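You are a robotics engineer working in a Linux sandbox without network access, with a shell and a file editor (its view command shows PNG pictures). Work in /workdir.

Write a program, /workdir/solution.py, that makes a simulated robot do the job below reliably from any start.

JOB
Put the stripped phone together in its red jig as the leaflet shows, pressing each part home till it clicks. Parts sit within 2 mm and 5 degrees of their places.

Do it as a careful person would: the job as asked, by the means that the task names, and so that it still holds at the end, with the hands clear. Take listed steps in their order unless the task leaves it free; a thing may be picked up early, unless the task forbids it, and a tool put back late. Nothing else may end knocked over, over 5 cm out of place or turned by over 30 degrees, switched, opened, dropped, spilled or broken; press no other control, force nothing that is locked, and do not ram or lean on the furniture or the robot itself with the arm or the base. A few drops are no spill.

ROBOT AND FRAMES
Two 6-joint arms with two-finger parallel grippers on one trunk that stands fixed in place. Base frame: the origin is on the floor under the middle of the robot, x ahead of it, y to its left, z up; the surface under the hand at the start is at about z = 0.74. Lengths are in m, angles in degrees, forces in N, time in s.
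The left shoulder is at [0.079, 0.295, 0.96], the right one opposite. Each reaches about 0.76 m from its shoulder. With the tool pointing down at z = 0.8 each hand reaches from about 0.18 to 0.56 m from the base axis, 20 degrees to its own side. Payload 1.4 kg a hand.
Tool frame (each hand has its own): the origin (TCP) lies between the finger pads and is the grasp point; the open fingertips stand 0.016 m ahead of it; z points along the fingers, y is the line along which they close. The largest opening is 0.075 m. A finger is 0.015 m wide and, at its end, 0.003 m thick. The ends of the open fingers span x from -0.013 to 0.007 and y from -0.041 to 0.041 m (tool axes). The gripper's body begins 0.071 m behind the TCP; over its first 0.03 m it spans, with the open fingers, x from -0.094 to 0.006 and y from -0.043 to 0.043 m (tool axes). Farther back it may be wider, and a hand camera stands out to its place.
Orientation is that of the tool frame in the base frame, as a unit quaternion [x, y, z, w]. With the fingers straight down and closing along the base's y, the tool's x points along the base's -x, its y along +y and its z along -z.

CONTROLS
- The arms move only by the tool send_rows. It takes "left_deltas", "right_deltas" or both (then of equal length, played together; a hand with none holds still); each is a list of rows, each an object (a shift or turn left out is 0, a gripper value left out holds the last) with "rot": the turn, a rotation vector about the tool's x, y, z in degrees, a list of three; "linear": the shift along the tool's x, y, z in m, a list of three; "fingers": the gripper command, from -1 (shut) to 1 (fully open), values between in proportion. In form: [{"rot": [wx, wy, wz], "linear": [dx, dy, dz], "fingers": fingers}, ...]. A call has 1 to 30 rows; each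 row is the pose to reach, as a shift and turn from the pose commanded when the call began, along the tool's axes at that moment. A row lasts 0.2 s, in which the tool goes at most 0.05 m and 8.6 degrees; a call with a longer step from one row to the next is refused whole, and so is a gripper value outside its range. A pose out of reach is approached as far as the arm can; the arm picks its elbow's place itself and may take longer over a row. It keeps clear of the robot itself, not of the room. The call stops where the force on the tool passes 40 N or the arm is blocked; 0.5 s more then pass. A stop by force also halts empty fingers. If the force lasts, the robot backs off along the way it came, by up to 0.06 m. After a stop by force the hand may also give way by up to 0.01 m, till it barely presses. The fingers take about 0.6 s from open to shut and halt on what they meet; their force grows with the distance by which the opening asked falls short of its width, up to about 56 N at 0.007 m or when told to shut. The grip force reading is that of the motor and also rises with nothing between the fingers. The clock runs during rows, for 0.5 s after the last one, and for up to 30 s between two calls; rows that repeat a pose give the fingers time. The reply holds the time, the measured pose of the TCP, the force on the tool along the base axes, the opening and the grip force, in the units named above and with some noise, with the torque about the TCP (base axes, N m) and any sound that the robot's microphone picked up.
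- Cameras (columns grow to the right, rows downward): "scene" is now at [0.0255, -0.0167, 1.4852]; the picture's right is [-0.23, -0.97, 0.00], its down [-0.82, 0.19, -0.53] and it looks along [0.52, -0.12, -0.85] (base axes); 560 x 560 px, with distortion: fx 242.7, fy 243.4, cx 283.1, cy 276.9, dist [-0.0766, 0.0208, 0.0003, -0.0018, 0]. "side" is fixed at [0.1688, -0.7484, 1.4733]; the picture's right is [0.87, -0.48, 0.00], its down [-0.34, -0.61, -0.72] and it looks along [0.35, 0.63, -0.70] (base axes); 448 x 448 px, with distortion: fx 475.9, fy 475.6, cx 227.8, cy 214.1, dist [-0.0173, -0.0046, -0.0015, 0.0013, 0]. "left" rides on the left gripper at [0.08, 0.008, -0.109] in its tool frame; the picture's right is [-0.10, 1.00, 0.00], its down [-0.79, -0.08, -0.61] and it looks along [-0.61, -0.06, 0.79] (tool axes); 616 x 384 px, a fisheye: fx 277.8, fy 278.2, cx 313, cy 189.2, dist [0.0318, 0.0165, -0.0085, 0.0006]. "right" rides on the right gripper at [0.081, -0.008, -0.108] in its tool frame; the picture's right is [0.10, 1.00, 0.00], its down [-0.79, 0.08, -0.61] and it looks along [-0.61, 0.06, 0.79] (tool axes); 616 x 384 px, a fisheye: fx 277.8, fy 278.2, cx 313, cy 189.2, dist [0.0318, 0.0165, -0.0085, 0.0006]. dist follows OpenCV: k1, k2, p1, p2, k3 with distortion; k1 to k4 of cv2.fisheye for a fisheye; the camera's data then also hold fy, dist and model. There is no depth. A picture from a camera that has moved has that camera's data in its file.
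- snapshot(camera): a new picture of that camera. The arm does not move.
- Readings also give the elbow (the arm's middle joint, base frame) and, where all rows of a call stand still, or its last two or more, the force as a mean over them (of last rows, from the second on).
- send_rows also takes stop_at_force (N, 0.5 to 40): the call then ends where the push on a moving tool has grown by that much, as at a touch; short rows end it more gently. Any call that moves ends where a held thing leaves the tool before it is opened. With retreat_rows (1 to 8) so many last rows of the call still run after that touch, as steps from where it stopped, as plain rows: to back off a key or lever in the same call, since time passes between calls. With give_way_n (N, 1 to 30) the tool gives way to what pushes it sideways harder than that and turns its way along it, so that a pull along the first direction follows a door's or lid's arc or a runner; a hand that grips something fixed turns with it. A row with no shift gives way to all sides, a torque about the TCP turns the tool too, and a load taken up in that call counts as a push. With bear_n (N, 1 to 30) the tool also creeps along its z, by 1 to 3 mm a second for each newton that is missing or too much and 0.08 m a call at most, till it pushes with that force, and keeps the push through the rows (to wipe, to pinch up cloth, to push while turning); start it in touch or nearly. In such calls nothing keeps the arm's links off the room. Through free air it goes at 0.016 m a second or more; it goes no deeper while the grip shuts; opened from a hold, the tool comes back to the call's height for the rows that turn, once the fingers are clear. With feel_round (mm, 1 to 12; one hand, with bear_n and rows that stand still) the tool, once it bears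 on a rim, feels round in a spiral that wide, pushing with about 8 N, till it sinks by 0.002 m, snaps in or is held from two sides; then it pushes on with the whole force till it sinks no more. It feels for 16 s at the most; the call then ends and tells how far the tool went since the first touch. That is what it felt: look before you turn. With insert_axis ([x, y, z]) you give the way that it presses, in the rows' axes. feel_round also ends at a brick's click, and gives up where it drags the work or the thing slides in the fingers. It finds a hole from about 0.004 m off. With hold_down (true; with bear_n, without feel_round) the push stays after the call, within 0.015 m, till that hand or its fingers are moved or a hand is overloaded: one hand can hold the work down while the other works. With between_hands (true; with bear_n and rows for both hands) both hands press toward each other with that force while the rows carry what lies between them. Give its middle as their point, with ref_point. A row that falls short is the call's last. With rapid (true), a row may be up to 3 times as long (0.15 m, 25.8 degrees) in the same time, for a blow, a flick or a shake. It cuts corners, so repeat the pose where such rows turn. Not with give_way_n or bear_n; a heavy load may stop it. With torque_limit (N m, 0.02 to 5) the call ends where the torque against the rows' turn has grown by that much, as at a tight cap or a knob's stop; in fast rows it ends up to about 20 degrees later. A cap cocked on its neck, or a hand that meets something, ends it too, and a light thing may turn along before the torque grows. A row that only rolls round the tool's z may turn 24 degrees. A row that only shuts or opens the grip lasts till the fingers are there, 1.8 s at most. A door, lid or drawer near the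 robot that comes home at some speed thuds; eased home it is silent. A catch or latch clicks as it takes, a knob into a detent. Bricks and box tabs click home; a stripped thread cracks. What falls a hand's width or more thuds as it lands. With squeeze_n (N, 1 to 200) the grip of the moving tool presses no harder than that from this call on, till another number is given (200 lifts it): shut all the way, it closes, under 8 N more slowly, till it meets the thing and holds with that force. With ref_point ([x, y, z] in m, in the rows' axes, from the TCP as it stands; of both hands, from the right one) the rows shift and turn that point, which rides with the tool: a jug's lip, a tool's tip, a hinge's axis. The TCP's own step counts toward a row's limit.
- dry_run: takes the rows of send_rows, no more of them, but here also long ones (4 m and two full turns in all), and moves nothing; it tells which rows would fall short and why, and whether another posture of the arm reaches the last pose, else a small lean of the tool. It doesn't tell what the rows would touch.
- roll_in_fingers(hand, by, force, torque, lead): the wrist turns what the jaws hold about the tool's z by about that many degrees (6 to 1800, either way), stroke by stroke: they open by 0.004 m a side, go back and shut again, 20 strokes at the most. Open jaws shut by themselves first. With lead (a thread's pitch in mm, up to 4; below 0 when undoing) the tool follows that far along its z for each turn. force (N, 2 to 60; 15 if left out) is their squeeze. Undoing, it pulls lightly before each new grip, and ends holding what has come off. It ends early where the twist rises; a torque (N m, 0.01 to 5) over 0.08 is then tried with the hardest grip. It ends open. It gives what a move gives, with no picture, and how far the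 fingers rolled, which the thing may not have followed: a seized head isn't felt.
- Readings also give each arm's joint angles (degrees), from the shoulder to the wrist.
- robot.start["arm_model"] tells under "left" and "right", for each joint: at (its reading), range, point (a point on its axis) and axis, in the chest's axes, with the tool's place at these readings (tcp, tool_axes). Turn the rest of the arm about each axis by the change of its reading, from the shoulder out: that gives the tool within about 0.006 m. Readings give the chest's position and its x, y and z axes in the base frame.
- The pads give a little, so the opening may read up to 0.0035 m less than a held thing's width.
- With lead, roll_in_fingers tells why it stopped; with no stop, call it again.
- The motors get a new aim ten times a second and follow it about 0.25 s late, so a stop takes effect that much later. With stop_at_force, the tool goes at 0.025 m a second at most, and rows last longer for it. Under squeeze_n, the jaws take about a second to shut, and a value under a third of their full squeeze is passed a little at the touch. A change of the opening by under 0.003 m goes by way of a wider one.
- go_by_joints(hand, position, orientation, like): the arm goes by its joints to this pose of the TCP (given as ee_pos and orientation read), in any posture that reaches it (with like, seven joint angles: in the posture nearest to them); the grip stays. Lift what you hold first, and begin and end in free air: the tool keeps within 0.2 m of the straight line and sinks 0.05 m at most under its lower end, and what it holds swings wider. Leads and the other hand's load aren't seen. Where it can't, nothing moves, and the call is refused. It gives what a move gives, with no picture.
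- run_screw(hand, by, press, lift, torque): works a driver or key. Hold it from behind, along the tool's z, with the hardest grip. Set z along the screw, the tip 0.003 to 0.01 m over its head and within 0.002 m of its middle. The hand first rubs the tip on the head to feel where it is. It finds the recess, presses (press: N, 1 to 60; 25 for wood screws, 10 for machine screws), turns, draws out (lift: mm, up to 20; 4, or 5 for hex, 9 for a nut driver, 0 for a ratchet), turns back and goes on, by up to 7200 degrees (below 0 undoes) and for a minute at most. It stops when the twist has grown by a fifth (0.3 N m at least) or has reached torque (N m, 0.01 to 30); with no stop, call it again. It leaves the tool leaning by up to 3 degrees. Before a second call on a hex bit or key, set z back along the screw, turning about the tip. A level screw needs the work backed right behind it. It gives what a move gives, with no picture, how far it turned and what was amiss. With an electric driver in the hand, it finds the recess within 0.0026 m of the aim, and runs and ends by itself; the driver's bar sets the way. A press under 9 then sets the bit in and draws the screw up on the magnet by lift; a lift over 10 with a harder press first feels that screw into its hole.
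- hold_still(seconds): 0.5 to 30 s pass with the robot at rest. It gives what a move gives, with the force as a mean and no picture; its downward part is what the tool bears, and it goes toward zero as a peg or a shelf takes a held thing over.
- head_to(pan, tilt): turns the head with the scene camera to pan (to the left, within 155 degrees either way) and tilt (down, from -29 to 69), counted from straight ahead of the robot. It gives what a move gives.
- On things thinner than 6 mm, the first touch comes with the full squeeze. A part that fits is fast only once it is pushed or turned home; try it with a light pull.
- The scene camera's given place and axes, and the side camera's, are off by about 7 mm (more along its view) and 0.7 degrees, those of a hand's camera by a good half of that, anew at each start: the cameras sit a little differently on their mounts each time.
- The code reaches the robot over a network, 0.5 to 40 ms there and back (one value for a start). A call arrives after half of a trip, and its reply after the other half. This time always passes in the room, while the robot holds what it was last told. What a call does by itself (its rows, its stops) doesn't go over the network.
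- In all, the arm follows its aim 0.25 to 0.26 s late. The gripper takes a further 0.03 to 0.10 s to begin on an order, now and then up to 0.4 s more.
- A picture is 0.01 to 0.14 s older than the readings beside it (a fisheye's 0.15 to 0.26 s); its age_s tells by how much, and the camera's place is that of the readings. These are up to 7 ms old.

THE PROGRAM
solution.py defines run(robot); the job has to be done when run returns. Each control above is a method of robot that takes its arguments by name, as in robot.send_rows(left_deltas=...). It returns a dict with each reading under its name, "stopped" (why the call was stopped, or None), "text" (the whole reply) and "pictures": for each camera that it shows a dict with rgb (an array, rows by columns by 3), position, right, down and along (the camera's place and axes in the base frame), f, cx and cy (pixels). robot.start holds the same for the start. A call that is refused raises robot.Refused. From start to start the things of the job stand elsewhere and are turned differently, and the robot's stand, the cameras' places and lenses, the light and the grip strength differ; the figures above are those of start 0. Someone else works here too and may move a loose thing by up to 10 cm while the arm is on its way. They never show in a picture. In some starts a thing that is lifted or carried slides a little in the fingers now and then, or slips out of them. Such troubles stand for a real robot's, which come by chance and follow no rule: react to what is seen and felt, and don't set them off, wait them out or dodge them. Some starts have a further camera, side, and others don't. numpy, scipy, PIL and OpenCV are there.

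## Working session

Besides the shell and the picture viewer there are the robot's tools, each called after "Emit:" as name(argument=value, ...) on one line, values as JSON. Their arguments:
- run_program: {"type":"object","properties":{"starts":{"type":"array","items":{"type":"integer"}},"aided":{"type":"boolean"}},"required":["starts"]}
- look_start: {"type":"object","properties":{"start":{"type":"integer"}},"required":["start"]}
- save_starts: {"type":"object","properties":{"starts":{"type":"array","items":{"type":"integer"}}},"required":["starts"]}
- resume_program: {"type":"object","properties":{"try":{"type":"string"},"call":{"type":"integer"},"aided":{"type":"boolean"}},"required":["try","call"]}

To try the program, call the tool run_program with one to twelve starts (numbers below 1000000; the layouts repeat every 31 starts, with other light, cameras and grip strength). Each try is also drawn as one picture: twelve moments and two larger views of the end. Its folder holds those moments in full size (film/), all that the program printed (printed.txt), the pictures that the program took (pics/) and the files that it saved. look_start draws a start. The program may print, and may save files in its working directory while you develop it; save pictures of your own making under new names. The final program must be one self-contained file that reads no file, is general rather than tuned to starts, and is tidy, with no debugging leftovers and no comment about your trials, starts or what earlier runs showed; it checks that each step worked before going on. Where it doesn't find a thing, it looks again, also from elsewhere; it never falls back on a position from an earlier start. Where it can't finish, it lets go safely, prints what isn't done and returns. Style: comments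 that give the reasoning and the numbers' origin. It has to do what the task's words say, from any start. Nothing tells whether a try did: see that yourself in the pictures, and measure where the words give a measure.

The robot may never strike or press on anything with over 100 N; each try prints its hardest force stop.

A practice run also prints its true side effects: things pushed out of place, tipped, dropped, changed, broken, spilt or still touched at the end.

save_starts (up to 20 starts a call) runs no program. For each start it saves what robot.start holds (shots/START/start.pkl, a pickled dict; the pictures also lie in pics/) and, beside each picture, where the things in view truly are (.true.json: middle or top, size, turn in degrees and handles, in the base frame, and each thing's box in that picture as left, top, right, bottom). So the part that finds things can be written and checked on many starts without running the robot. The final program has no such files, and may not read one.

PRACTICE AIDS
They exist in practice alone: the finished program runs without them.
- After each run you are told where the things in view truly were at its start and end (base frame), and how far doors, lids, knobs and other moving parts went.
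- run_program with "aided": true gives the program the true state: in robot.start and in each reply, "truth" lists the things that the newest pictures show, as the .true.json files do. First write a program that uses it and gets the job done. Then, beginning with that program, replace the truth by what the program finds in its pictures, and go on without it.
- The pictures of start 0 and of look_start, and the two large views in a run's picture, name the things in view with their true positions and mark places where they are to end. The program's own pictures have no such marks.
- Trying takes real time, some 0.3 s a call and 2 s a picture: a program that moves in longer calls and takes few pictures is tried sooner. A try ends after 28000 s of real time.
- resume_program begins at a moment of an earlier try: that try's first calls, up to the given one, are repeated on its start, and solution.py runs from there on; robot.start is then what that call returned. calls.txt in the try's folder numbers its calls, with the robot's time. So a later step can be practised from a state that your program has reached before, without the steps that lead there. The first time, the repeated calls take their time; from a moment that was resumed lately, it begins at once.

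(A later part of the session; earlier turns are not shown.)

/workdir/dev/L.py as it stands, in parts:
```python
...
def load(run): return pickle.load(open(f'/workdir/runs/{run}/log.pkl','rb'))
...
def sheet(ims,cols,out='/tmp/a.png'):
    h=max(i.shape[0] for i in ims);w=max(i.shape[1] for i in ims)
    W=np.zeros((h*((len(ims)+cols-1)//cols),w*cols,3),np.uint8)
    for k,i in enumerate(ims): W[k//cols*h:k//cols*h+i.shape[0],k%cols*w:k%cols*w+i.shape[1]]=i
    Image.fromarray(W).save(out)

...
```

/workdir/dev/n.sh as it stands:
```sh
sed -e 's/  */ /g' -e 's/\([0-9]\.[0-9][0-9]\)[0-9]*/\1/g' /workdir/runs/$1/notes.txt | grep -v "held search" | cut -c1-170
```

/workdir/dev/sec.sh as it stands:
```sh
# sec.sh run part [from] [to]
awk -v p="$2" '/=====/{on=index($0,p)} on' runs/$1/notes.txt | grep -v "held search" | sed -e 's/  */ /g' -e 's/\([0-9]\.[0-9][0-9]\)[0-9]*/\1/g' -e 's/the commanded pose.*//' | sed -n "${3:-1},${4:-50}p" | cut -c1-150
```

```bash
cd /workdir; sh dev/n.sh 041_start141 | grep -v " miss \|look\|in hand\|^ fit\|overview\|turns" | cut -c1-150 | head -190
```

```text
 JIG -91.24
 hunt U [ 314.83 -115.51 740. ] 3 0 0.37 TRUTH abs [ 320. -114.] yaw 2.0 tilt 180 z [0. 6.]
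 stray 2426 ['U0.45', 'U0.06', 'B0.97', 'B0.05']
 hunt B [ 314.46 -114.31 740. ] 0 0 1.11 TRUTH abs [ 320. -114.] yaw 2.0 tilt 180 z [0. 6.]
 stray 993 ['U0.06', 'U0.02', 'B0.03', 'B0.05']
 hunt U [186.28 -50.4 740. ] -90 0 0.05 TRUTH abs [ 320. -114.] yaw 2.0 tilt 180 z [0. 6.]
 hunt U [ 315.15 -115.14 740. ] 2 0 0.36 TRUTH abs [ 320. -114.] yaw 2.0 tilt 180 z [0. 6.]
 hunt U [313.72 -80.73 740. ] 1 0 0.10 TRUTH abs [ 320. -114.] yaw 2.0 tilt 180 z [0. 6.]
 hunt U [185.72 -50.49 740. ] -90 0 0.07 TRUTH abs [ 320. -114.] yaw 2.0 tilt 180 z [0. 6.]
 hunt U [216.81 -64.63 740. ] -134 0 0.07 TRUTH abs [ 320. -114.] yaw 2.0 tilt 180 z [0. 6.]
 FOUND True ([0.32, -0.11, 0.74], 2.0, 180, [0.74, 0.74])
 stage board cover [ 314.46 -114.31 740. ] 3.83e-14 False
 relay right Grip(90, 0, 0)
 locate board cover 0.56 [0. 5.34 0. ]
 closed 36.0 16.6 [-2.19 -0.82 -2.51 0.67 -0.28 -0.06]
 spot [ 370. -100.] -45.0 76.37
 NOW True ([0.37, -0.10, 0.74], -44.0, 180, [0.74, 0.74])
 stage board cover [370.53 -98.85 740. ] -45.01 False
 relay right Grip(180, -38, 0.0)
 locate board cover 0.68 [-5.34 -2.67 0. ]
 closed 54.4 16.9 [-0.12 -5.06 -5.73 1.75 0.43 1.34]
 spot [310. 0.] 119.99 43.82
 tip over 66 0.24 [309.29 -0.2 795.42] [-0.1 -0.4 0. ] TRUTH abs [314. 0.] yaw 127.0 tilt 75 z [32. 71.]
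 hunt U [318.69 -7.67 740. ] 138 0 0.02 TRUTH abs [293. -38.] yaw 136.0 tilt 0 z [0. 6.]
 stray 2654 ['U1.09', 'U0.08', 'B0.95', 'B0.09']
 hunt U [289.42 -37.6 740. ] 135 0 1.08 TRUTH abs [293. -38.] yaw 136.0 tilt 0 z [0. 6.]
 stray 206 ['U0.00', 'U0.00', 'B0.01', 'B0.02']
 hunt B [214.76 -24.07 740. ] 0 0 0.01 TRUTH abs [293. -38.] yaw 136.0 tilt 0 z [0. 6.]
 stray 52 ['U0.01', 'U0.00', 'B0.01', 'B0.00']
 hunt B [211.27 3.03 740. ] 76 0 0.01 TRUTH abs [293. -38.] yaw 136.0 tilt 0 z [0. 6.]
 hunt U [289.09 -37.68 740. ] 136 0 0.79 TRUTH abs [293. -38.] yaw 136.0 tilt 0 z [0. 6.]
 hunt U [308.74 -19.73 740. ] -46 0 0.10 TRUTH abs [293. -38.] yaw 136.0 tilt 0 z [0. 6.]
 hunt U [316.07 -68.37 740. ] 136 0 0.09 TRUTH abs [293. -38.] yaw 136.0 tilt 0 z [0. 6.]
 hunt U [209.2 3.47 740. ] -97 0 0.08 TRUTH abs [293. -38.] yaw 136.0 tilt 0 z [0. 6.]
 NOW False ([0.29, -0.03, 0.74], 136.0, 0, [0.74, 0.74])
 locate board cover 0.72 [-1.6 0.8 0. ]
 closed 54.6 17.1 [-0.37 -0.15 -1.26 -0.15 -0.16 -0.11]
 spot [310. -75.] 90.0 72.18
 SET left ([0.31, -0.07, 0.74], 91.0, 0, [0.74, 0.74]) [309.97 -74.61] [309.62 -75.5 745.25]
 locate board cover 0.65 [1.6 1.6 2.05]
 closed 54.30 16.7 [-0.26 0.16 -1.04 0.03 -0.27 -0.16]
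 spot [310. -75.] 90.0 72.19
 SET left ([0.31, -0.07, 0.74], 90.0, 0, [0.74, 0.74]) [309.86 -74.99] [312.81 -76.52 744.14]
 locate board cover 0.67 [-0.8 -0. 0. ]
 closed 54.80 18.0 [ 0.4 -1.94 -1.23 0.41 0.14 -0.02]
 spot [310. -75.] 90.0 72.19
 SET left ([0.31, -0.07, 0.74], 91.0, 0, [0.74, 0.74]) [309.93 -75.26] [312.56 -75.24 744.23]
 locate board cover 0.67 [-0.8 -0. 2.05]
 closed 54.6 15.7 [-0.83 -0.11 -1.1 0.21 -0.08 0.07]
 spot [310. -75.] 90.0 72.19
 SET left ([0.31, -0.07, 0.74], 91.0, 0, [0.74, 0.74]) [310.49 -75.42] [312.33 -77.17 743.99]
 locate board cover 0.71 [ 0.8 4.01 -0. ]
 closed 54.4 16.6 [ 0.96 -0.04 -0.62 0.07 0.17 0.09]
 spot [ 340. -150.] 0.0 77.91
 SET right ([0.34, -0.15, 0.74], 1.0, 0, [0.74, 0.74]) [ 339.38 -150.63] [ 338.55 -151.06 741.88]
 locate board cover 0.69 [-1.6 -0.8 -0. ]
 closed 54.4 17.0 [-0.45 -1.02 -0.31 -0.05 0.04 -0. ]
 spot [ 340. -150.] 0.0 77.91
 SET right ([0.35, -0.15, 0.74], 1.0, 0, [0.74, 0.74]) [ 340.38 -150.45] [ 341.1 -151.09 742.51]
 ===== ['board cover'] 117 1266.9 9
 stage board cover [ 340.38 -150.45 740. ] -0.03 Grip(0, -24, 0)
 locate board cover 0.67 [ 1.6 -0. -0. ]
 closed 54.5 17.4 [-1.28 1.38 2.36 0.02 -0.09 0.04]
 [124 send_rows] ['stopped in row 7 (right hand): the held thing left the tool; the commanded pose is now the measured one']
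 >> Setback: the right arm stopped: stopped in row 7 (right hand): the held thing left the tool; the commanded pose is now the measured one.
 hunt U [ 579.5 -109.19 754.41] -91 2 0.61 TRUTH [-2.2 8. 4. ] tilt 6 z [10. 22.]
 stray 1053 ['U0.31', 'U0.01', 'B0.33', 'B0.01']
 hunt U [ 580.6 -108.87 754.46] -84 2 0.35 TRUTH [-2.2 8. 4. ] tilt 6 z [10. 22.]
 stray 88 ['U0.02', 'U0.00', 'B0.03', 'B0.00']
 hunt B [ 578.86 -109.44 754.43] -90 2 0.03 TRUTH [-2.2 8. 4. ] tilt 6 z [10. 22.]
 stray 87 ['U0.00', 'U0.00', 'B0.00', 'B0.00']
 hunt U [ 579.84 -109.7 754.45] -90 2 0.0 TRUTH [-2.2 8. 4. ] tilt 6 z [10. 22.]
 stray 65 ['U0.02', 'U0.00', 'B0.02', 'B0.00']
 hunt U [ 579.45 -110.22 754.49] -88 2 0.02 TRUTH [-2.2 8. 4. ] tilt 6 z [10. 22.]
 hunt U [ 578.21 -110.69 754.49] 90 2 0.24 TRUTH [-2.2 8. 4. ] tilt 6 z [10. 22.]
 hunt U [ 621.32 -153.71 748.22] -95 10 0.03 TRUTH [-2.2 8. 4. ] tilt 6 z [10. 22.]
 hunt U [ 608.65 -106.2 751. ] -86 11 0.03 TRUTH [-2.2 8. 4. ] tilt 6 z [10. 22.]
 hunt U [ 654.32 -158.09 740. ] 12 0 0.02 TRUTH [-2.2 8. 4. ] tilt 6 z [10. 22.]
 hunt U [ 578.88 -107.56 754.41] -87 2 0.61 TRUTH [-2.2 8. 4. ] tilt 6 z [10. 22.]
 stray 1724 ['U0.01', 'U0.01', 'B0.00', 'B0.00']
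 hunt U [ 442.53 -245.62 747.25] -28 16 0.00 TRUTH [-2.2 8. 4. ] tilt 6 z [10. 22.]
 stray 751 ['U0.06', 'U0.01', 'B0.12', 'B0.00']
 hunt B [ 585.13 -106.39 754.28] -90 3 0.13 TRUTH [-2.2 8. 4. ] tilt 6 z [10. 22.]
 stray 482 ['U0.00', 'U0.00', 'B0.00', 'B0.00']
 hunt U [ 559.22 -129.76 754.79] 2 1 0.00 TRUTH [-2.2 8. 4. ] tilt 6 z [10. 22.]
 stray 111 ['U0.04', 'U0.00', 'B0.04', 'B0.00']
 hunt U [ 578.63 -108.6 754.41] -86 2 0.04 TRUTH [-2.2 8. 4. ] tilt 6 z [10. 22.]
 hunt U [ 577.99 -108.09 754.41] -88 2 0.32 TRUTH [-2.2 8. 4. ] tilt 6 z [10. 22.]
 hunt U [ 604.77 -108.48 751.76] -86 11 0.07 TRUTH [-2.2 8. 4. ] tilt 6 z [10. 22.]
 hunt U [ 620.62 -179.25 748.22] -92 10 0.03 TRUTH [-2.2 8. 4. ] tilt 6 z [10. 22.]
 hunt U [ 478.64 -252.71 744.3 ] -14 0 0.03 TRUTH [-2.2 8. 4. ] tilt 6 z [10. 22.]
 locate board cover 0.44 [-2.43 -0.02 6.01]
 lies [-2.54 7.75 3.7 ]
 phone [np.int64(70), None, None, np.int64(71), None, None, np.int64(71), None, None]
 stage board cover [ 579.01 -107.24 754.34] -87.92 False
 relay right Grip(90, 28, 0)
 locate board cover 0.59 [ 0.8 -1.46 -0.14]
 closed 36.0 16.8 [ 0.03 -1.28 -1.15 0.16 0.04 -0.08]
 spot [ 370. -100.] -14.99 70.04
 phone [np.int64(86), None, None, np.int64(86), np.int64(86), None, np.int64(86), None, None]
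 stage board cover [ 369.87 -100.03 740. ] -15.07 Grip(0, -24, 0)
 locate board cover 0.76 [ 1.6 3.21 -0. ]
 closed 54.6 15.8 [-1.67 0.93 -0.22 -0.15 -0.29 -0. ]
 opened [ 0.62 0.74 7.36 0.1 -0.43 -0.14]
 locate board cover 0.63 [-1.6 -0.8 0. ]
 lies [-0.42 -0.14 0.66]
 [173 send_rows] ['heard: snap']
 touch [ 1.68 0.01 -0.35] [1.8 0.1 3. ] lean 6
 HOME? ['snap'] TRUTH [-0.2 0. 0. ] tilt 0 z [10. 17.]
 ===== ['inner frame'] 174 1445.6 10
 stage inner frame [ 485.27 -366.05 753. ] 66.06 Grip(0, -16, 0)
 locate inner frame 0.28 [16.13 10.75 -0. ]
 >> Setback: the inner frame isn't there.
 stage inner frame [ 535.86 -392. 753. ] -113.77 Grip(180, 28, 0)
 locate inner frame 0.64 [ 1.79 -0. -0. ]
 closed 61.0 16.1 [0.71 0.02 0.34 0.21 0.12 0.03]
 opened [ 0.47 -1.59 5.32 -0.23 -0.09 0.14]
 locate inner frame 0.78 [-3.58 0. 0. ]
 lies [-2.9 -0.14 0.04]
 stage inner frame [ 570.59 -150.49 752. ] -91.43 Grip(180, 28, 0)
 locate inner frame 0.79 [ 1.79 0. -0. ]
 closed 60.90 16.4 [ 0.94 0.12 0.15 -0.17 0.02 0.18]
 opened [ 0.99 0.69 7.63 0.11 0.07 -0.07]
 locate inner frame 0.77 [-3.58 0. 0. ]
 lies [-2.65 1.05 0.07]
 stage inner frame [ 572.46 -149.81 752. ] -91.31 Grip(180, 32, 0)
 locate inner frame 0.76 [ 1.79 0. -0. ]
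 closed 61.3 16.3 [ 0.92 -0.6 0.83 0.05 0.26 -0.07]
 opened [ 0.93 -0.02 7.71 -0.01 0.08 -0.1 ]
 locate inner frame 0.78 [-3.58 0. 0. ]
 lies [-3.53 0.62 -0.24]
 stage inner frame [ 572.43 -148.46 752. ] -91.58 Grip(180, 32, 0)
 locate inner frame 0.7 [ 1.79 0. -0. ]
 closed 61.0 16.5 [ 1.03 -0.93 -0.37 0.26 -0.24 0. ]
 opened [-0.08 0.6 9.34 0.24 -0.08 0.1 ]
 locate inner frame 0.81 [ 1.79 -0. 0. ]
 lies [ 3.61 1.05 -0.14]
 stage inner frame [ 573.28 -154.75 752. ] -91.41 Grip(180, 32, 0)
 locate inner frame 0.64 [ 7.71 0.36 -0. ]
 closed 61.0 16.7 [ 0.53 0.44 0.29 -0.16 -0.14 0.16]
 [341 send_rows] ['heard: snap']
 opened [ 1.76 -1. 1.59 -0.26 -0.33 -0.02]
 HOME? ['snap'] TRUTH [-2. 0. 0.] tilt 1 z [10. 18.]
 ===== ['back panel'] 344 1785.4 11
 pull by -70 0 -20
 handle Grip(90, 0, 0) 49.5
 pulled [-10.1 17.1 2.09] [ 1.9 -0.3 0.1] 49.7
 rest at [-15.46 17.85 3.82]
 stage back panel [ 567.02 -453.3 753. ] -129.90 Grip(180, 36, 0)
 locate back panel 0.68 [ 1.79 0. -0. ]
 closed 61.3 16.1 [ 0.83 -1.87 -0.29 0.29 -0.19 -0.11]
 [366 send_rows] ['heard: pop']
 opened [ 0.1 0.72 6.41 0.57 -0.05 0.23]
 locate back panel 0.85 [-1.79 -1.79 0. ]
 lies [-0.19 -1.31 0.15]
 [377 send_rows] ['heard: snap']
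 touch [-0.73 0.79 -1.35] [-2. -0.5 2.6] lean 3
 HOME? ['pop', 'snap'] TRUTH [ 0. -1. 1.] tilt 0 z [18. 20.]
 mend back panel
 locate back panel 0.85 [-0.6 -1.32 0. ]
 lies [ 0.01 -0.94 0.3 ]
 touch [-0.45 0.36 0.16] [-0.2 0. 2.7] lean 3
 [383 send_rows] ['heard: snap']
 press 4 [-0.03 1.11 -1.28] [2.2 2.3 6. ]
 ===== ['lens bezel'] 384 1880.2 12
 stage lens bezel [445.82 92.15 753. ] -79.68 None
 relay left Grip(90, 0, 0)
 locate lens bezel 0.6 [-0. -0. -0.]
 closed 29.2 17.0 [-0.14 -1.97 -0.67 -0.16 -0.1 -0.05]
 spot [370. -75.] -75.0 76.38
 stage lens bezel [371.49 -75.32 740. ] -74.94 Grip(90, 16, 0)
 locate lens bezel 0.62 [-3.5 1. 0. ]
 closed 29.3 16.2 [ 0.72 -0.32 -0.02 0.04 -0.01 0.06]
 opened [-0.14 0.91 6.05 -0.13 0.25 0.08]
 locate lens bezel 0.83 [0. 0.5 0. ]
 lies [-0.03 0.83 -0.18]
 [413 send_rows] ['heard: snap']
 touch [-0.15 -0.2 -2.28] [-4.2 -1.6 1.7] lean 3
 HOME? ['snap'] TRUTH [ 0. -0.2 0. ] tilt 0 z [19. 21.]
 ===== [] 414 1958.3 13
 ['snap', 'snap', 'snap', 'snap', 'snap', 'snap', 'snap', 'snap', 'snap', 'snap', 'snap', 'pop', 'snap', 'snap', 'snap'] 13
 real time 1263 {'snapshot': (84, 140), 'send_rows': (321, 991), 'go_by_joints': (8, 7), 'head_to': (1, 8)} clock 1958.3
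```

```bash
cd /workdir; sh dev/sec.sh 041_start141 frame 1 400 | grep "TRUTH\|in hand\|opened\|lies\|stage\|look.*jig" | cut -c1-140; sed -n '/^def fit_faces/,/^def [a-z_]*(/p' src/*.py
```

```text
 stage inner frame [ 485.27 -366.05 753. ] 66.06 Grip(0, -16, 0)
 stage inner frame [ 535.86 -392. 753. ] -113.77 Grip(180, 28, 0)
 fit [0.83 0.1 0.07] 13.0 tilt [0. 0.14] TRUTH abs [ 554. -375.] yaw -112.0 tilt 0 z [13. 19.]
 in hand [ 0.6 -0.03 0.58 -0.01 -0.07 0.12] 61.0
 look 191 right ['jig'] innov [-0.76 -0.7 -0.01]
 miss [ 1.27 -3.02 9.94 -0.57 -0.67 0.06] [-2.3 -0.1 0. ] TRUTH [-2. -3. 0.] tilt 1 z [18. 27.]
 miss [-0.1 -0.08 7.6 0. -0.07 0.07] [-1. 0. 0.2] TRUTH [-3. 0. 0.] tilt 0 z [17. 24.]
 in hand [ 0.66 -0.01 0.58 -0.06 -0.07 0.08] 61.0
 look 199 right ['jig'] innov [-0.29 0.16 -0.43]
 miss [ 0.54 -0.04 6.24 -0.02 0. 0. ] [ 3.2 -0.1 0.5] TRUTH [-3. 0. 0.] tilt 0 z [16. 22.]
 opened [ 0.47 -1.59 5.32 -0.23 -0.09 0.14]
 look 203 right ['jig'] innov [-4.83 -0.09 -2.45]
 fit [-3.44 -0.1 0.04] 12.0 tilt [0. 1.71] TRUTH [-3. 0. 0.] tilt 2 z [10. 20.]
 lies [-2.9 -0.14 0.04]
 stage inner frame [ 570.59 -150.49 752. ] -91.43 Grip(180, 28, 0)
 look 205 right ['jig'] innov [2.14 0.4 2.14]
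 fit [ 2.78 -0.28 -0.03] 12.0 tilt [0. 0.22] TRUTH [-3. 0. 0.] tilt 0 z [12. 18.]
 in hand [0.57 0.03 0.84 0.43 0.21 0.18] 60.90
 look 211 right ['jig'] innov [ 0.22 -0.06 -0.12]
 miss [ 0.71 -1.63 9.43 0.1 0.04 0.1 ] [-2.9 -1. 0.1] TRUTH [-2. -2. 0.] tilt 0 z [19. 26.]
 in hand [0.67 0.04 0.82 0.42 0.04 0.15] 60.90
 look 217 right ['jig'] innov [-0.96 0.52 -0.73]
 miss [ 0.56 -0.91 3.85 -0.35 -0.37 -0.24] [ 1.9 0.7 -0.1] TRUTH [-2. -1. 0.] tilt 1 z [13. 21.]
 in hand [0.6 0.03 0.82 0.43 0.11 0.13] 60.90
 look 224 right ['jig'] innov [ 0.36 -0.14 0.28]
 miss [ 0.89 0.49 7.43 0.11 0.07 -0.07] [-2.7 -0.2 -1. ] TRUTH [-3. 1. 0.] tilt 0 z [17. 24.]
 opened [ 0.99 0.69 7.63 0.11 0.07 -0.07]
 look 229 right ['jig'] innov [-4.81 -0.13 -2.59]
 fit [-3.54 0.55 0.15] 12.0 tilt [0. 0.47] TRUTH [-3. 1. 0.] tilt 0 z [12. 18.]
 lies [-2.65 1.05 0.07]
 stage inner frame [ 572.46 -149.81 752. ] -91.31 Grip(180, 32, 0)
 look 231 right ['jig'] innov [1.83 0.52 1.44]
 fit [ 2.83 -0.48 0.08] 12.0 tilt [0. 0.23] TRUTH [-3. 1. 0.] tilt 0 z [12. 18.]
 in hand [-0.14 -0.07 0.09 -0.15 0.4 1.28] 61.3
 look 240 right ['jig'] innov [ 0.7 -0.67 0.7 ]
 miss [ 0.51 0.41 9.89 -0.07 0.24 1.08] [-2.6 -1.4 0.2] TRUTH [-3. 1. 1.] tilt 0 z [19. 26.]
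 in hand [-0.1 -0.05 0.07 -0.11 0.23 1.22] 61.3
 look 245 right ['jig'] innov [-0.26 -0.23 -0.67]
 miss [ 0.87 0.17 8.2 0.14 -0.35 -0.19] [2.3 0.6 0.9] TRUTH [-3. 0. 0.] tilt 0 z [17. 25.]
 in hand [-0.07 -0.04 0.05 -0.12 0.2 1.2 ] 61.3
 look 248 right ['jig'] innov [-0.05 0.16 0.27]
 miss [ 1.24 0.51 6.74 0.23 -0.18 0.15] [0.1 0.6 0.3] TRUTH [-3. 1. 0.] tilt 0 z [16. 23.]
 in hand [-0.1 -0.06 0.09 -0.13 0.25 1.21] 61.3
 look 253 right ['jig'] innov [ 0.07 -0.29 -0.04]
 miss [ 1.13 0.41 8.19 0.02 0.01 -0.04] [-0.8 0.4 0. ] TRUTH [-3. 1. 0.] tilt 0 z [17. 24.]
 in hand [-0.1 -0.05 0.11 -0.14 0.28 1.19] 61.3
 look 259 right ['jig'] innov [ 0.06 -0.01 0.02]
 miss [ 1.03 0.08 8.22 -0.01 0.08 -0.1 ] [-1.4 -0.5 -0.8] TRUTH [-4. 0. 0.] tilt 0 z [17. 25.]
 opened [ 0.93 -0.02 7.71 -0.01 0.08 -0.1 ]
 look 263 right ['jig'] innov [-2.51 1.01 0.16]
 fit [-4.55 0.53 -0.14] 12.0 tilt [0. 1.18] TRUTH [-4. 0. 0.] tilt 1 z [10. 20.]
 lies [-3.53 0.62 -0.24]
 stage inner frame [ 572.43 -148.46 752. ] -91.58 Grip(180, 32, 0)
 look 265 right ['jig'] innov [2.64 0.91 2.83]
 fit [ 2.86 -0.47 0.07] 12.0 tilt [0. 0.97] TRUTH [-4. 0. 0.] tilt 1 z [10. 20.]
 in hand [ 0.13 -0.03 2.4 0.02 -1. 0.21] 61.0
 look 272 right ['jig'] innov [ 0.47 -0.01 1.35]
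 miss [-0.47 -1.02 12.06 -0.11 -1.21 0.2 ] [-4.5 -1.4 0.2] TRUTH [-3. -2. 0.] tilt 2 z [17. 27.]
 in hand [ 0.21 -0.01 2.34 0.04 -0.92 0.18] 61.0
 look 279 right ['jig'] innov [-1.62 1.45 -3.34]
 miss [-0.9 -1.94 4.08 -0.1 -0.03 0.04] [1.8 0.5 0.5] TRUTH [-2. -2. 0.] tilt 0 z [13. 20.]
 in hand [ 0.16 0.01 -2.02 0. 1.59 -0.09] 61.1
 look 288 right ['jig'] innov [ 0.04 -0.1 0.29]
 miss [-0.24 0.01 5.09 -0. 2.49 -0.34] [-0.7 0.1 -0.4] TRUTH [-1. 0. 0.] tilt 3 z [11. 24.]
 in hand [ 0.14 0. -2.05 0. 1.58 -0.09] 61.1
 look 297 right ['jig'] innov [-0.21 -0.26 -0.24]
 miss [ 1.66 -0.41 5.98 0.03 0.02 -0.01] [-0.3 0.4 0.3] TRUTH [-1. 0. 0.] tilt 0 z [15. 22.]
 in hand [-5.68 -0.1 -2.37 -0.28 1.59 0.08] 61.1
 look 307 right ['jig'] innov [0.09 0.13 0.05]
 miss [-5.62 -0.21 8.72 -0.04 0.22 0.26] [ 0.6 -0.5 -0.1] TRUTH [-2. 0. 0.] tilt 1 z [17. 27.]
 opened [-0.08 0.6 9.34 0.24 -0.08 0.1 ]
 look 320 right ['jig'] innov [-5.15 -0.72 -2.42]
 fit [ 3.59 0.35 -0.24] 12.0 tilt [0. 2.64] TRUTH [4. 1. 0.] tilt 3 z [10. 25.]
 lies [ 3.61 1.05 -0.14]
 stage inner frame [ 573.28 -154.75 752. ] -91.41 Grip(180, 32, 0)
 look 322 right ['jig'] innov [3.48 0.26 3.65]
 fit [ 5.43 -0.5 -0.32] 15.4 tilt [0.82 3.2 ] TRUTH [4. 1. 0.] tilt 3 z [10. 25.]
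 in hand [-0.39 0.48 -1.24 -0.42 0.17 -0.57] 61.0
 look 334 right ['jig'] innov [ 1.52 -0.94 -1. ]
 miss [ 1.3 0.12 4.87 -0.54 -0.3 -0.72] [-4.3 -1.3 0.4] TRUTH [-4. -2. 0.] tilt 3 z [12. 27.]
 in hand [-1.57 -0.06 1.2 -0.86 1.03 0.07] 61.0
 look 340 right ['jig'] innov [-2.44 0.59 -0.91]
 miss [-0.96 -2.35 9.5 -0.95 0.66 0.41] [-3.6 -0.7 0. ] TRUTH [-5. -2. 0.] tilt 2 z [18. 27.]
 opened [ 1.76 -1. 1.59 -0.26 -0.33 -0.02]
 HOME? ['snap'] TRUTH [-2. 0. 0.] tilt 1 z [10. 18.]
def fit_faces(view, faces, paints, T0, spread, blurs=(2.0, 1.3, 0.9)):
    """Pose of the faces in the camera's frame, near T0 within the given spreads, and its spreads.

    Paints are in per cent of the bench's grey; None stands for a face of unknown colour.
    """
    prior = np.diag(1 / np.square(spread))
    paints = [None] + list(paints)
    trust = np.array([0.02 if paint is None else 1.5 for paint in paints])
    usual = told = np.array([paint or (70, 70, 70) for paint in paints]) * view.grey / 100
    T, H = T0, prior
    for blur in blurs:
        match = Match(view, faces, T, blur)
        for _ in range(5 if match.use.any() else 0):
            r, J, area, colours = match.compare(T, usual, trust)
            usual = (np.einsum("tk,tkc->kc", area, colours) + 10 * told) / (area.sum(0) + 10)[:, None]
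            # A tile weighs by how well it fits; its errors go together over some 24 numbers.
            noise = np.sqrt(24 * (np.square(r).sum((1, 2)) / (3 * match.use.sum(1) + 1) + 6))
            J = (J / noise[:, None, None, None]).reshape(-1, 6)
            H = J.T @ J + prior
            x = np.linalg.solve(H, J.T @ (r / noise[:, None, None]).ravel() - prior @ unstep(inv(T0) @ T))
            T = T @ step(x)
            if norm(x[:3]) < 0.03 * blur and norm(x[3:]) < 0.1 * blur:
                break
    return T, np.sqrt(np.diag(np.linalg.inv(H)))


def vivid(colour):
```

```bash
cd /workdir; export OMP_NUM_THREADS=1 OPENBLAS_NUM_THREADS=1; cat src/e_plate.py; sed -n '/^class Reckoning/,$p' src/f_arm.py; cat > dev/w5.py <<'E'
exec(open('/workdir/dev/L.py').read())
L=load('041_start141')
sheet([cv2.resize((255*(L[i][1]['pictures']['right']['rgb']/255.)**.75).astype(np.uint8),None,fx=1.5,fy=1.5,interpolation=cv2.INTER_CUBIC) for i in (199,203,205,259)],2)
E
python3 dev/w5.py
```

```text
# ---------------------------------------------------------------- plates as landmarks

def find_edges(view, plate, T, reach):
    """Where the plate's rim crosses short lines across it: model points, pixels, their normals."""
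    eye = inv(T)[:3, 3]
    points, outward = [], []
    for axis in (0, 1):
        for side in (-1, 1):
            run = np.arange(5, plate.size[1 - axis] - 4, 3.0) - plate.size[1 - axis] / 2
            P = np.zeros((len(run), 3))
            P[:, axis], P[:, 1 - axis] = side * plate.size[axis] / 2, run
            # On the sides that face the camera the colour ends at the plate's foot.
            P[:, 2] = plate.foot if side * eye[axis] > plate.size[axis] / 2 else plate.top
            points.append(P)
            outward.append(np.tile(side * np.eye(3)[axis], (len(run), 1)))
    P, out = np.vstack(points), np.vstack(outward)
    uv = view.project(carry(T, P))
    along = view.project(carry(T, P + np.cross(out, (0, 0, 0.1)))) - uv
    along /= norm(along, axis=1, keepdims=True) + 1e-9
    n = along[:, ::-1] * (1, -1)
    n *= np.sign(np.sum(n * (view.project(carry(T, P + 0.1 * out)) - uv), 1))[:, None]
    s = np.arange(-reach - 3, reach + 7.1, 0.5)
    line = uv[:, None] + s[:, None] * n[:, None]
    taken = [view.sample(line + k * along[:, None]) for k in (-1, 0, 1)]
    colour, free = np.mean([t[0] for t in taken], 0), np.all([t[1] for t in taken], 0)
    # From 3 pixels inside to 7 outside, past the plate's side, the tint must fall to plain grey.
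    light = colour.mean(-1) + 10
    tint = colour @ plate.tint / light
    inner, here, outer = np.s_[:, :-20], np.s_[:, 6:-14], np.s_[:, 20:]
    likely = (free[inner] & free[here] & free[outer]
              & (abs((tint[inner] - tint[outer]) / plate.fall - 1) < 0.55)
              & (abs(np.log(light[inner] / light[outer] / plate.lighter)) < 0.7))
    if likely.any():
        # From the bench to the cream leaflet it falls as much, but doesn't begin as high.
        likely &= abs(tint[inner] - np.median(tint[inner][likely])) < 0.5 * plate.fall
    steep = -gaussian_filter1d(colour @ plate.edge, 1.8, axis=1, order=1)[here]
    peak = np.pad((steep[:, 1:-1] >= steep[:, :-2]) & (steep[:, 1:-1] >= steep[:, 2:]), ((0, 0), (1, 1)))
    worth = steep * peak * likely / (plate.fall * light[inner])
    k, i = np.clip(worth.argmax(1), 1, steep.shape[1] - 2), np.arange(len(P))
    a, b, c = steep[i, k - 1], steep[i, k], steep[i, k + 1]
    place = s[k + 6] + 0.25 * (a - c) / np.minimum(a - 2 * b + c, -1e-9)
    good = worth[i, k] > 0.04
    return P[good], (uv + place[:, None] * n)[good], n[good], np.sum(free[:, 2 * reach] & free[:, 2 * reach + 20])


def fit_plate(view, plate, T0, prior, start=None):
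    """Refines the plate's pose T0 in the camera's frame; prior is the covariance of a step from it.

    Gives the pose and its covariance, or None if the rim isn't where it should be.
    """
    weight = np.linalg.inv(prior)
    x = np.zeros(6) if start is None else unstep(inv(T0) @ start)
    for reach in (16, 10, 6, 3, 2):
        P, uv, n, in_sight = find_edges(view, plate, T0 @ step(x), reach)
        if len(P) < 20:
            return None

        def miss(x):
            return np.sum((view.project(carry(T0 @ step(x), P)) - uv) * n, 1)
        J = slopes(miss, x)
        for scale in (0.5, 0.3, 0.2, 0.15, 0.15):
            r = miss(x)
            # Neighbouring points share their errors, so each counts as uncertain by 0.6 pixels.
            w = 1 / (1 + (r / (scale * reach)) ** 2) / max(0.6, 0.3 * reach) ** 2
            H = J.T @ (w[:, None] * J) + weight
            x = x - np.linalg.solve(H, J.T @ (w * r) + weight @ x)
    close = np.sum(abs(miss(x)) < 0.8)
    if close < max(20, 0.5 * in_sight):
        return None
    return T0 @ step(x), np.linalg.inv(H), close


def bench_grey(view, plate, T):
    """The colour of the bench round a plate, or None if too little of it shows."""
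    ring = np.vstack([along_edges(at_height(outline(*(plate.size + gap)), 0), 40) for gap in (30, 60)])
    colour, free = view.sample(view.project(carry(T, ring))[None])
    return np.median(colour[free], 0) if free.sum() > 40 else None


class Reckoning:
    """Kalman filter for where the hands truly are, given their readings, and where the plates lie.

    For each arm it holds the zero errors of the joints, their sag under the hand's weight, an
    error of the tool's frame, and a part that is forgotten as the arm moves on (play in the gears
    and all that isn't modelled).
    """
    PLAY = np.array([0.15, 0.12, 0.12, 0.2, 0.25, 0.3])

    def __init__(self):
        self.forget()

    def forget(self):
        arm = np.r_[[2.0] * 6, [1.0] * 3, [1.0] * 3, [0.5] * 3, self.PLAY]
        self.x = np.zeros(2 * len(arm))
        self.P = np.diag(np.tile(arm, 2) ** 2)
        self.slot = {"left": np.arange(len(arm)), "right": len(arm) + np.arange(len(arm))}
        self.last = {}

    def put(self, name, T, spread):
        """Starts a plate anew at pose T, uncertain by so many mm and degrees."""
        if name not in self.slot:
            self.slot[name] = len(self.x) + np.arange(3)
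            self.x, self.P = np.pad(self.x, (0, 3)), np.pad(self.P, (0, 3))
        i = self.slot[name]
        self.x[i] = T[0, 3], T[1, 3], yaw_of(T)
        self.P[i, :] = self.P[:, i] = 0
        self.P[i, i] = np.square([spread[0], spread[0], spread[1]])

    def loosen(self, name):
        """Allows for a loose plate having been nudged since it was last seen."""
        self.P[self.slot[name], self.slot[name]] += np.square([8.0, 8.0, 2.0])

    def place(self, name, x=None):
        px, py, yaw = (self.x if x is None else x)[self.slot[name]]
        return flat(px, py, TABLE, yaw)

    def kept(self, hand, q):
        return np.exp(-norm(q - self.last.get(hand, q)) / 40)

    def tool(self, hand, q, x=None):
        e = (self.x if x is None else x)[self.slot[hand]]
        sag = np.r_[0, e[6:9] * lever_arms(hand, q), 0, 0]
        return forward(hand, q + e[:6] + sag + self.kept(hand, q) * e[15:]) @ step(e[9:15])

    def joints(self, hand, T):
        """The readings with which the tool truly is at T."""
        tip = carry(T, TIP_END)
        q = steerable(hand, T, tip)
        for _ in range(5):
            q = steerable(hand, T @ inv(self.tool(hand, q)) @ forward(hand, q), tip)
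        return q

    def move_on(self, hand, q):
        i, kept = self.slot[hand][15:], self.kept(hand, q)
        self.x[i] *= kept
        self.P[i, :] *= kept
        self.P[:, i] *= kept
        self.P[i, i] += (1.1 - kept ** 2) * self.PLAY ** 2
        self.last[hand] = q

    def expect(self, hand, name):
        """The plate's pose in the tool's frame, and the slopes of a step from it."""
        def seen(x):
            return inv(self.tool(hand, self.last[hand], x)) @ self.place(name, x)
        T = seen(self.x)
        return T, slopes(lambda x: unstep(inv(T) @ seen(x)), self.x)

    def learn(self, hand, name, seen, covariance):
        """Takes in a fit that had this filter's expectation as its prior."""
        _, H = self.expect(hand, name)
        prior = H @ self.P @ H.T
        gain = self.P @ H.T @ np.linalg.inv(prior)
        for _ in range(4):
            now = inv(self.tool(hand, self.last[hand])) @ self.place(name)
            self.x = self.x + gain @ unstep(inv(now) @ seen)
        self.P = self.P - gain @ (prior - covariance) @ gain.T
        self.P = (self.P + self.P.T) / 2
```

View /tmp/a.png

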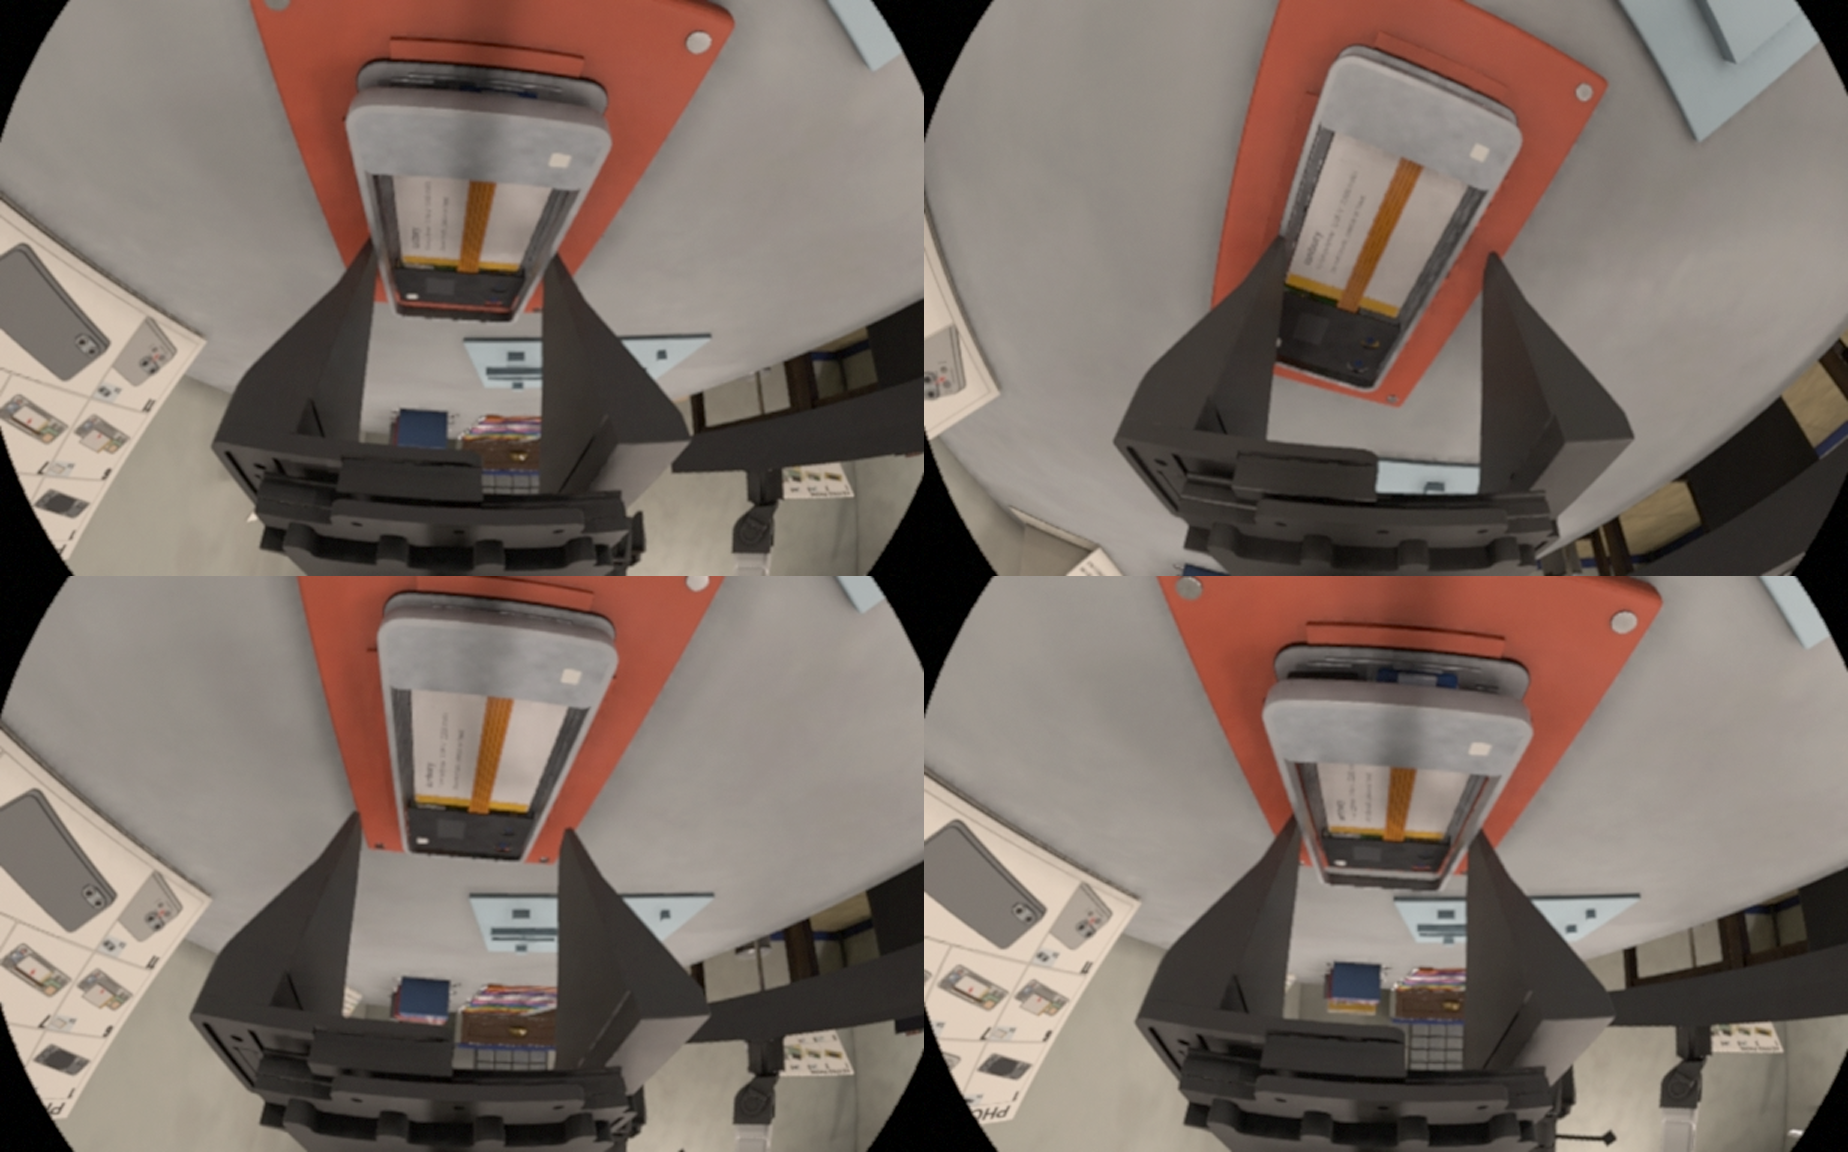

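```bash
cd /workdir; for r in runs/025_* runs/026_* runs/037_*; do echo $(basename $r) $(sh dev/sec.sh $(basename $r) frame 1 400 | grep "stage\|lies\|pull by" | sed -e 's/.*Grip/Grip/' -e 's/stage.*None/RELAY/' | head -5 | tr '\n' ' '); done | grep Grip
```

```text
025_start0 Grip(180, -12, 20) lies [-0.5 0.31 -0.63] lies [ 0.03 0.5 -0.7 ]
025_start12 Grip(180, 0, 0) lies [ 0.5 -0.54 0.13]
025_start14 Grip(0, -24, -10) lies [ 3.96 0.3 -0.12] Grip(0, -24, -10) lies [ 6.12 -0.4 0. ] RELAY
025_start19 Grip(180, -12, 10) lies [ 0.46 -0.42 0.08]
025_start2 Grip(0, -4, 0) lies [0.42 0.09 0.06]
025_start24 Grip(0, -4, 0) RELAY RELAY RELAY RELAY
025_start25 Grip(0, -24, 0) lies [ 0.74 -0.52 0.09]
025_start28 Grip(0, -4, 10) lies [ 0.21 0.33 -0.26]
025_start4 Grip(180, -8, 30) lies [ 7.57 -0.3 -0.17] RELAY Grip(180, 0, 0) lies [-5.64 -2.17 -7.56]
025_start9 Grip(0, 0, 0) lies [ 0.65 2. -0.2 ]
026_start33 Grip(180, 0, 0) lies [-0.01 -0.11 0.24]
026_start38 Grip(0, -12, 10) lies [ 0.48 -0.26 -0.09]
026_start40 Grip(0, -4, 0) lies [ 0.16 -0.42 -0.17]
026_start43 Grip(180, -4, 0) lies [-0.62 -0.25 0.23]
026_start46 Grip(0, 4, -20) lies [ 0.56 0.32 -0.32]
026_start56 Grip(0, -16, 0) lies [ 0.49 0.22 -0.5 ] lies [ 0.74 0.42 -0.69]
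026_start58 Grip(0, -4, 0) lies [ 1.19 -0.16 0.13]
026_start61 Grip(0, -12, 20) lies [0.68 0.37 0.36]
037_start110 Grip(0, -12, 10) lies [ 0.14 -0.48 -1.51] lies [-0.03 -0.53 -1.42]
037_start64 Grip(180, 0, 0) lies [-0.55 -0.37 0.17]
037_start76 Grip(0, -24, 0) lies [ 0.74 -0.52 -0.82]
037_start82 pull by -150 -20 0 Grip(180, 4, -10) lies [ 0.54 -0.39 0.11]
037_start83 Grip(0, -16, 20) lies [ 0.28 -0.52 0.69]
037_start84 Grip(180, -4, 0) lies [-0.65 -0.14 -0.11]
037_start85 Grip(0, -24, 0) lies [ 0.07 -0.26 0.31]
037_start87 Grip(0, -20, 0) lies [ 0.31 -0.36 -0.32]
037_start88 Grip(180, 8, -20) lies [-0.31 0.02 1.43] lies [ 0.17 -0.31 0.6 ]
037_start91 Grip(180, -4, 0) lies [-0.81 -0.15 0.02]
```

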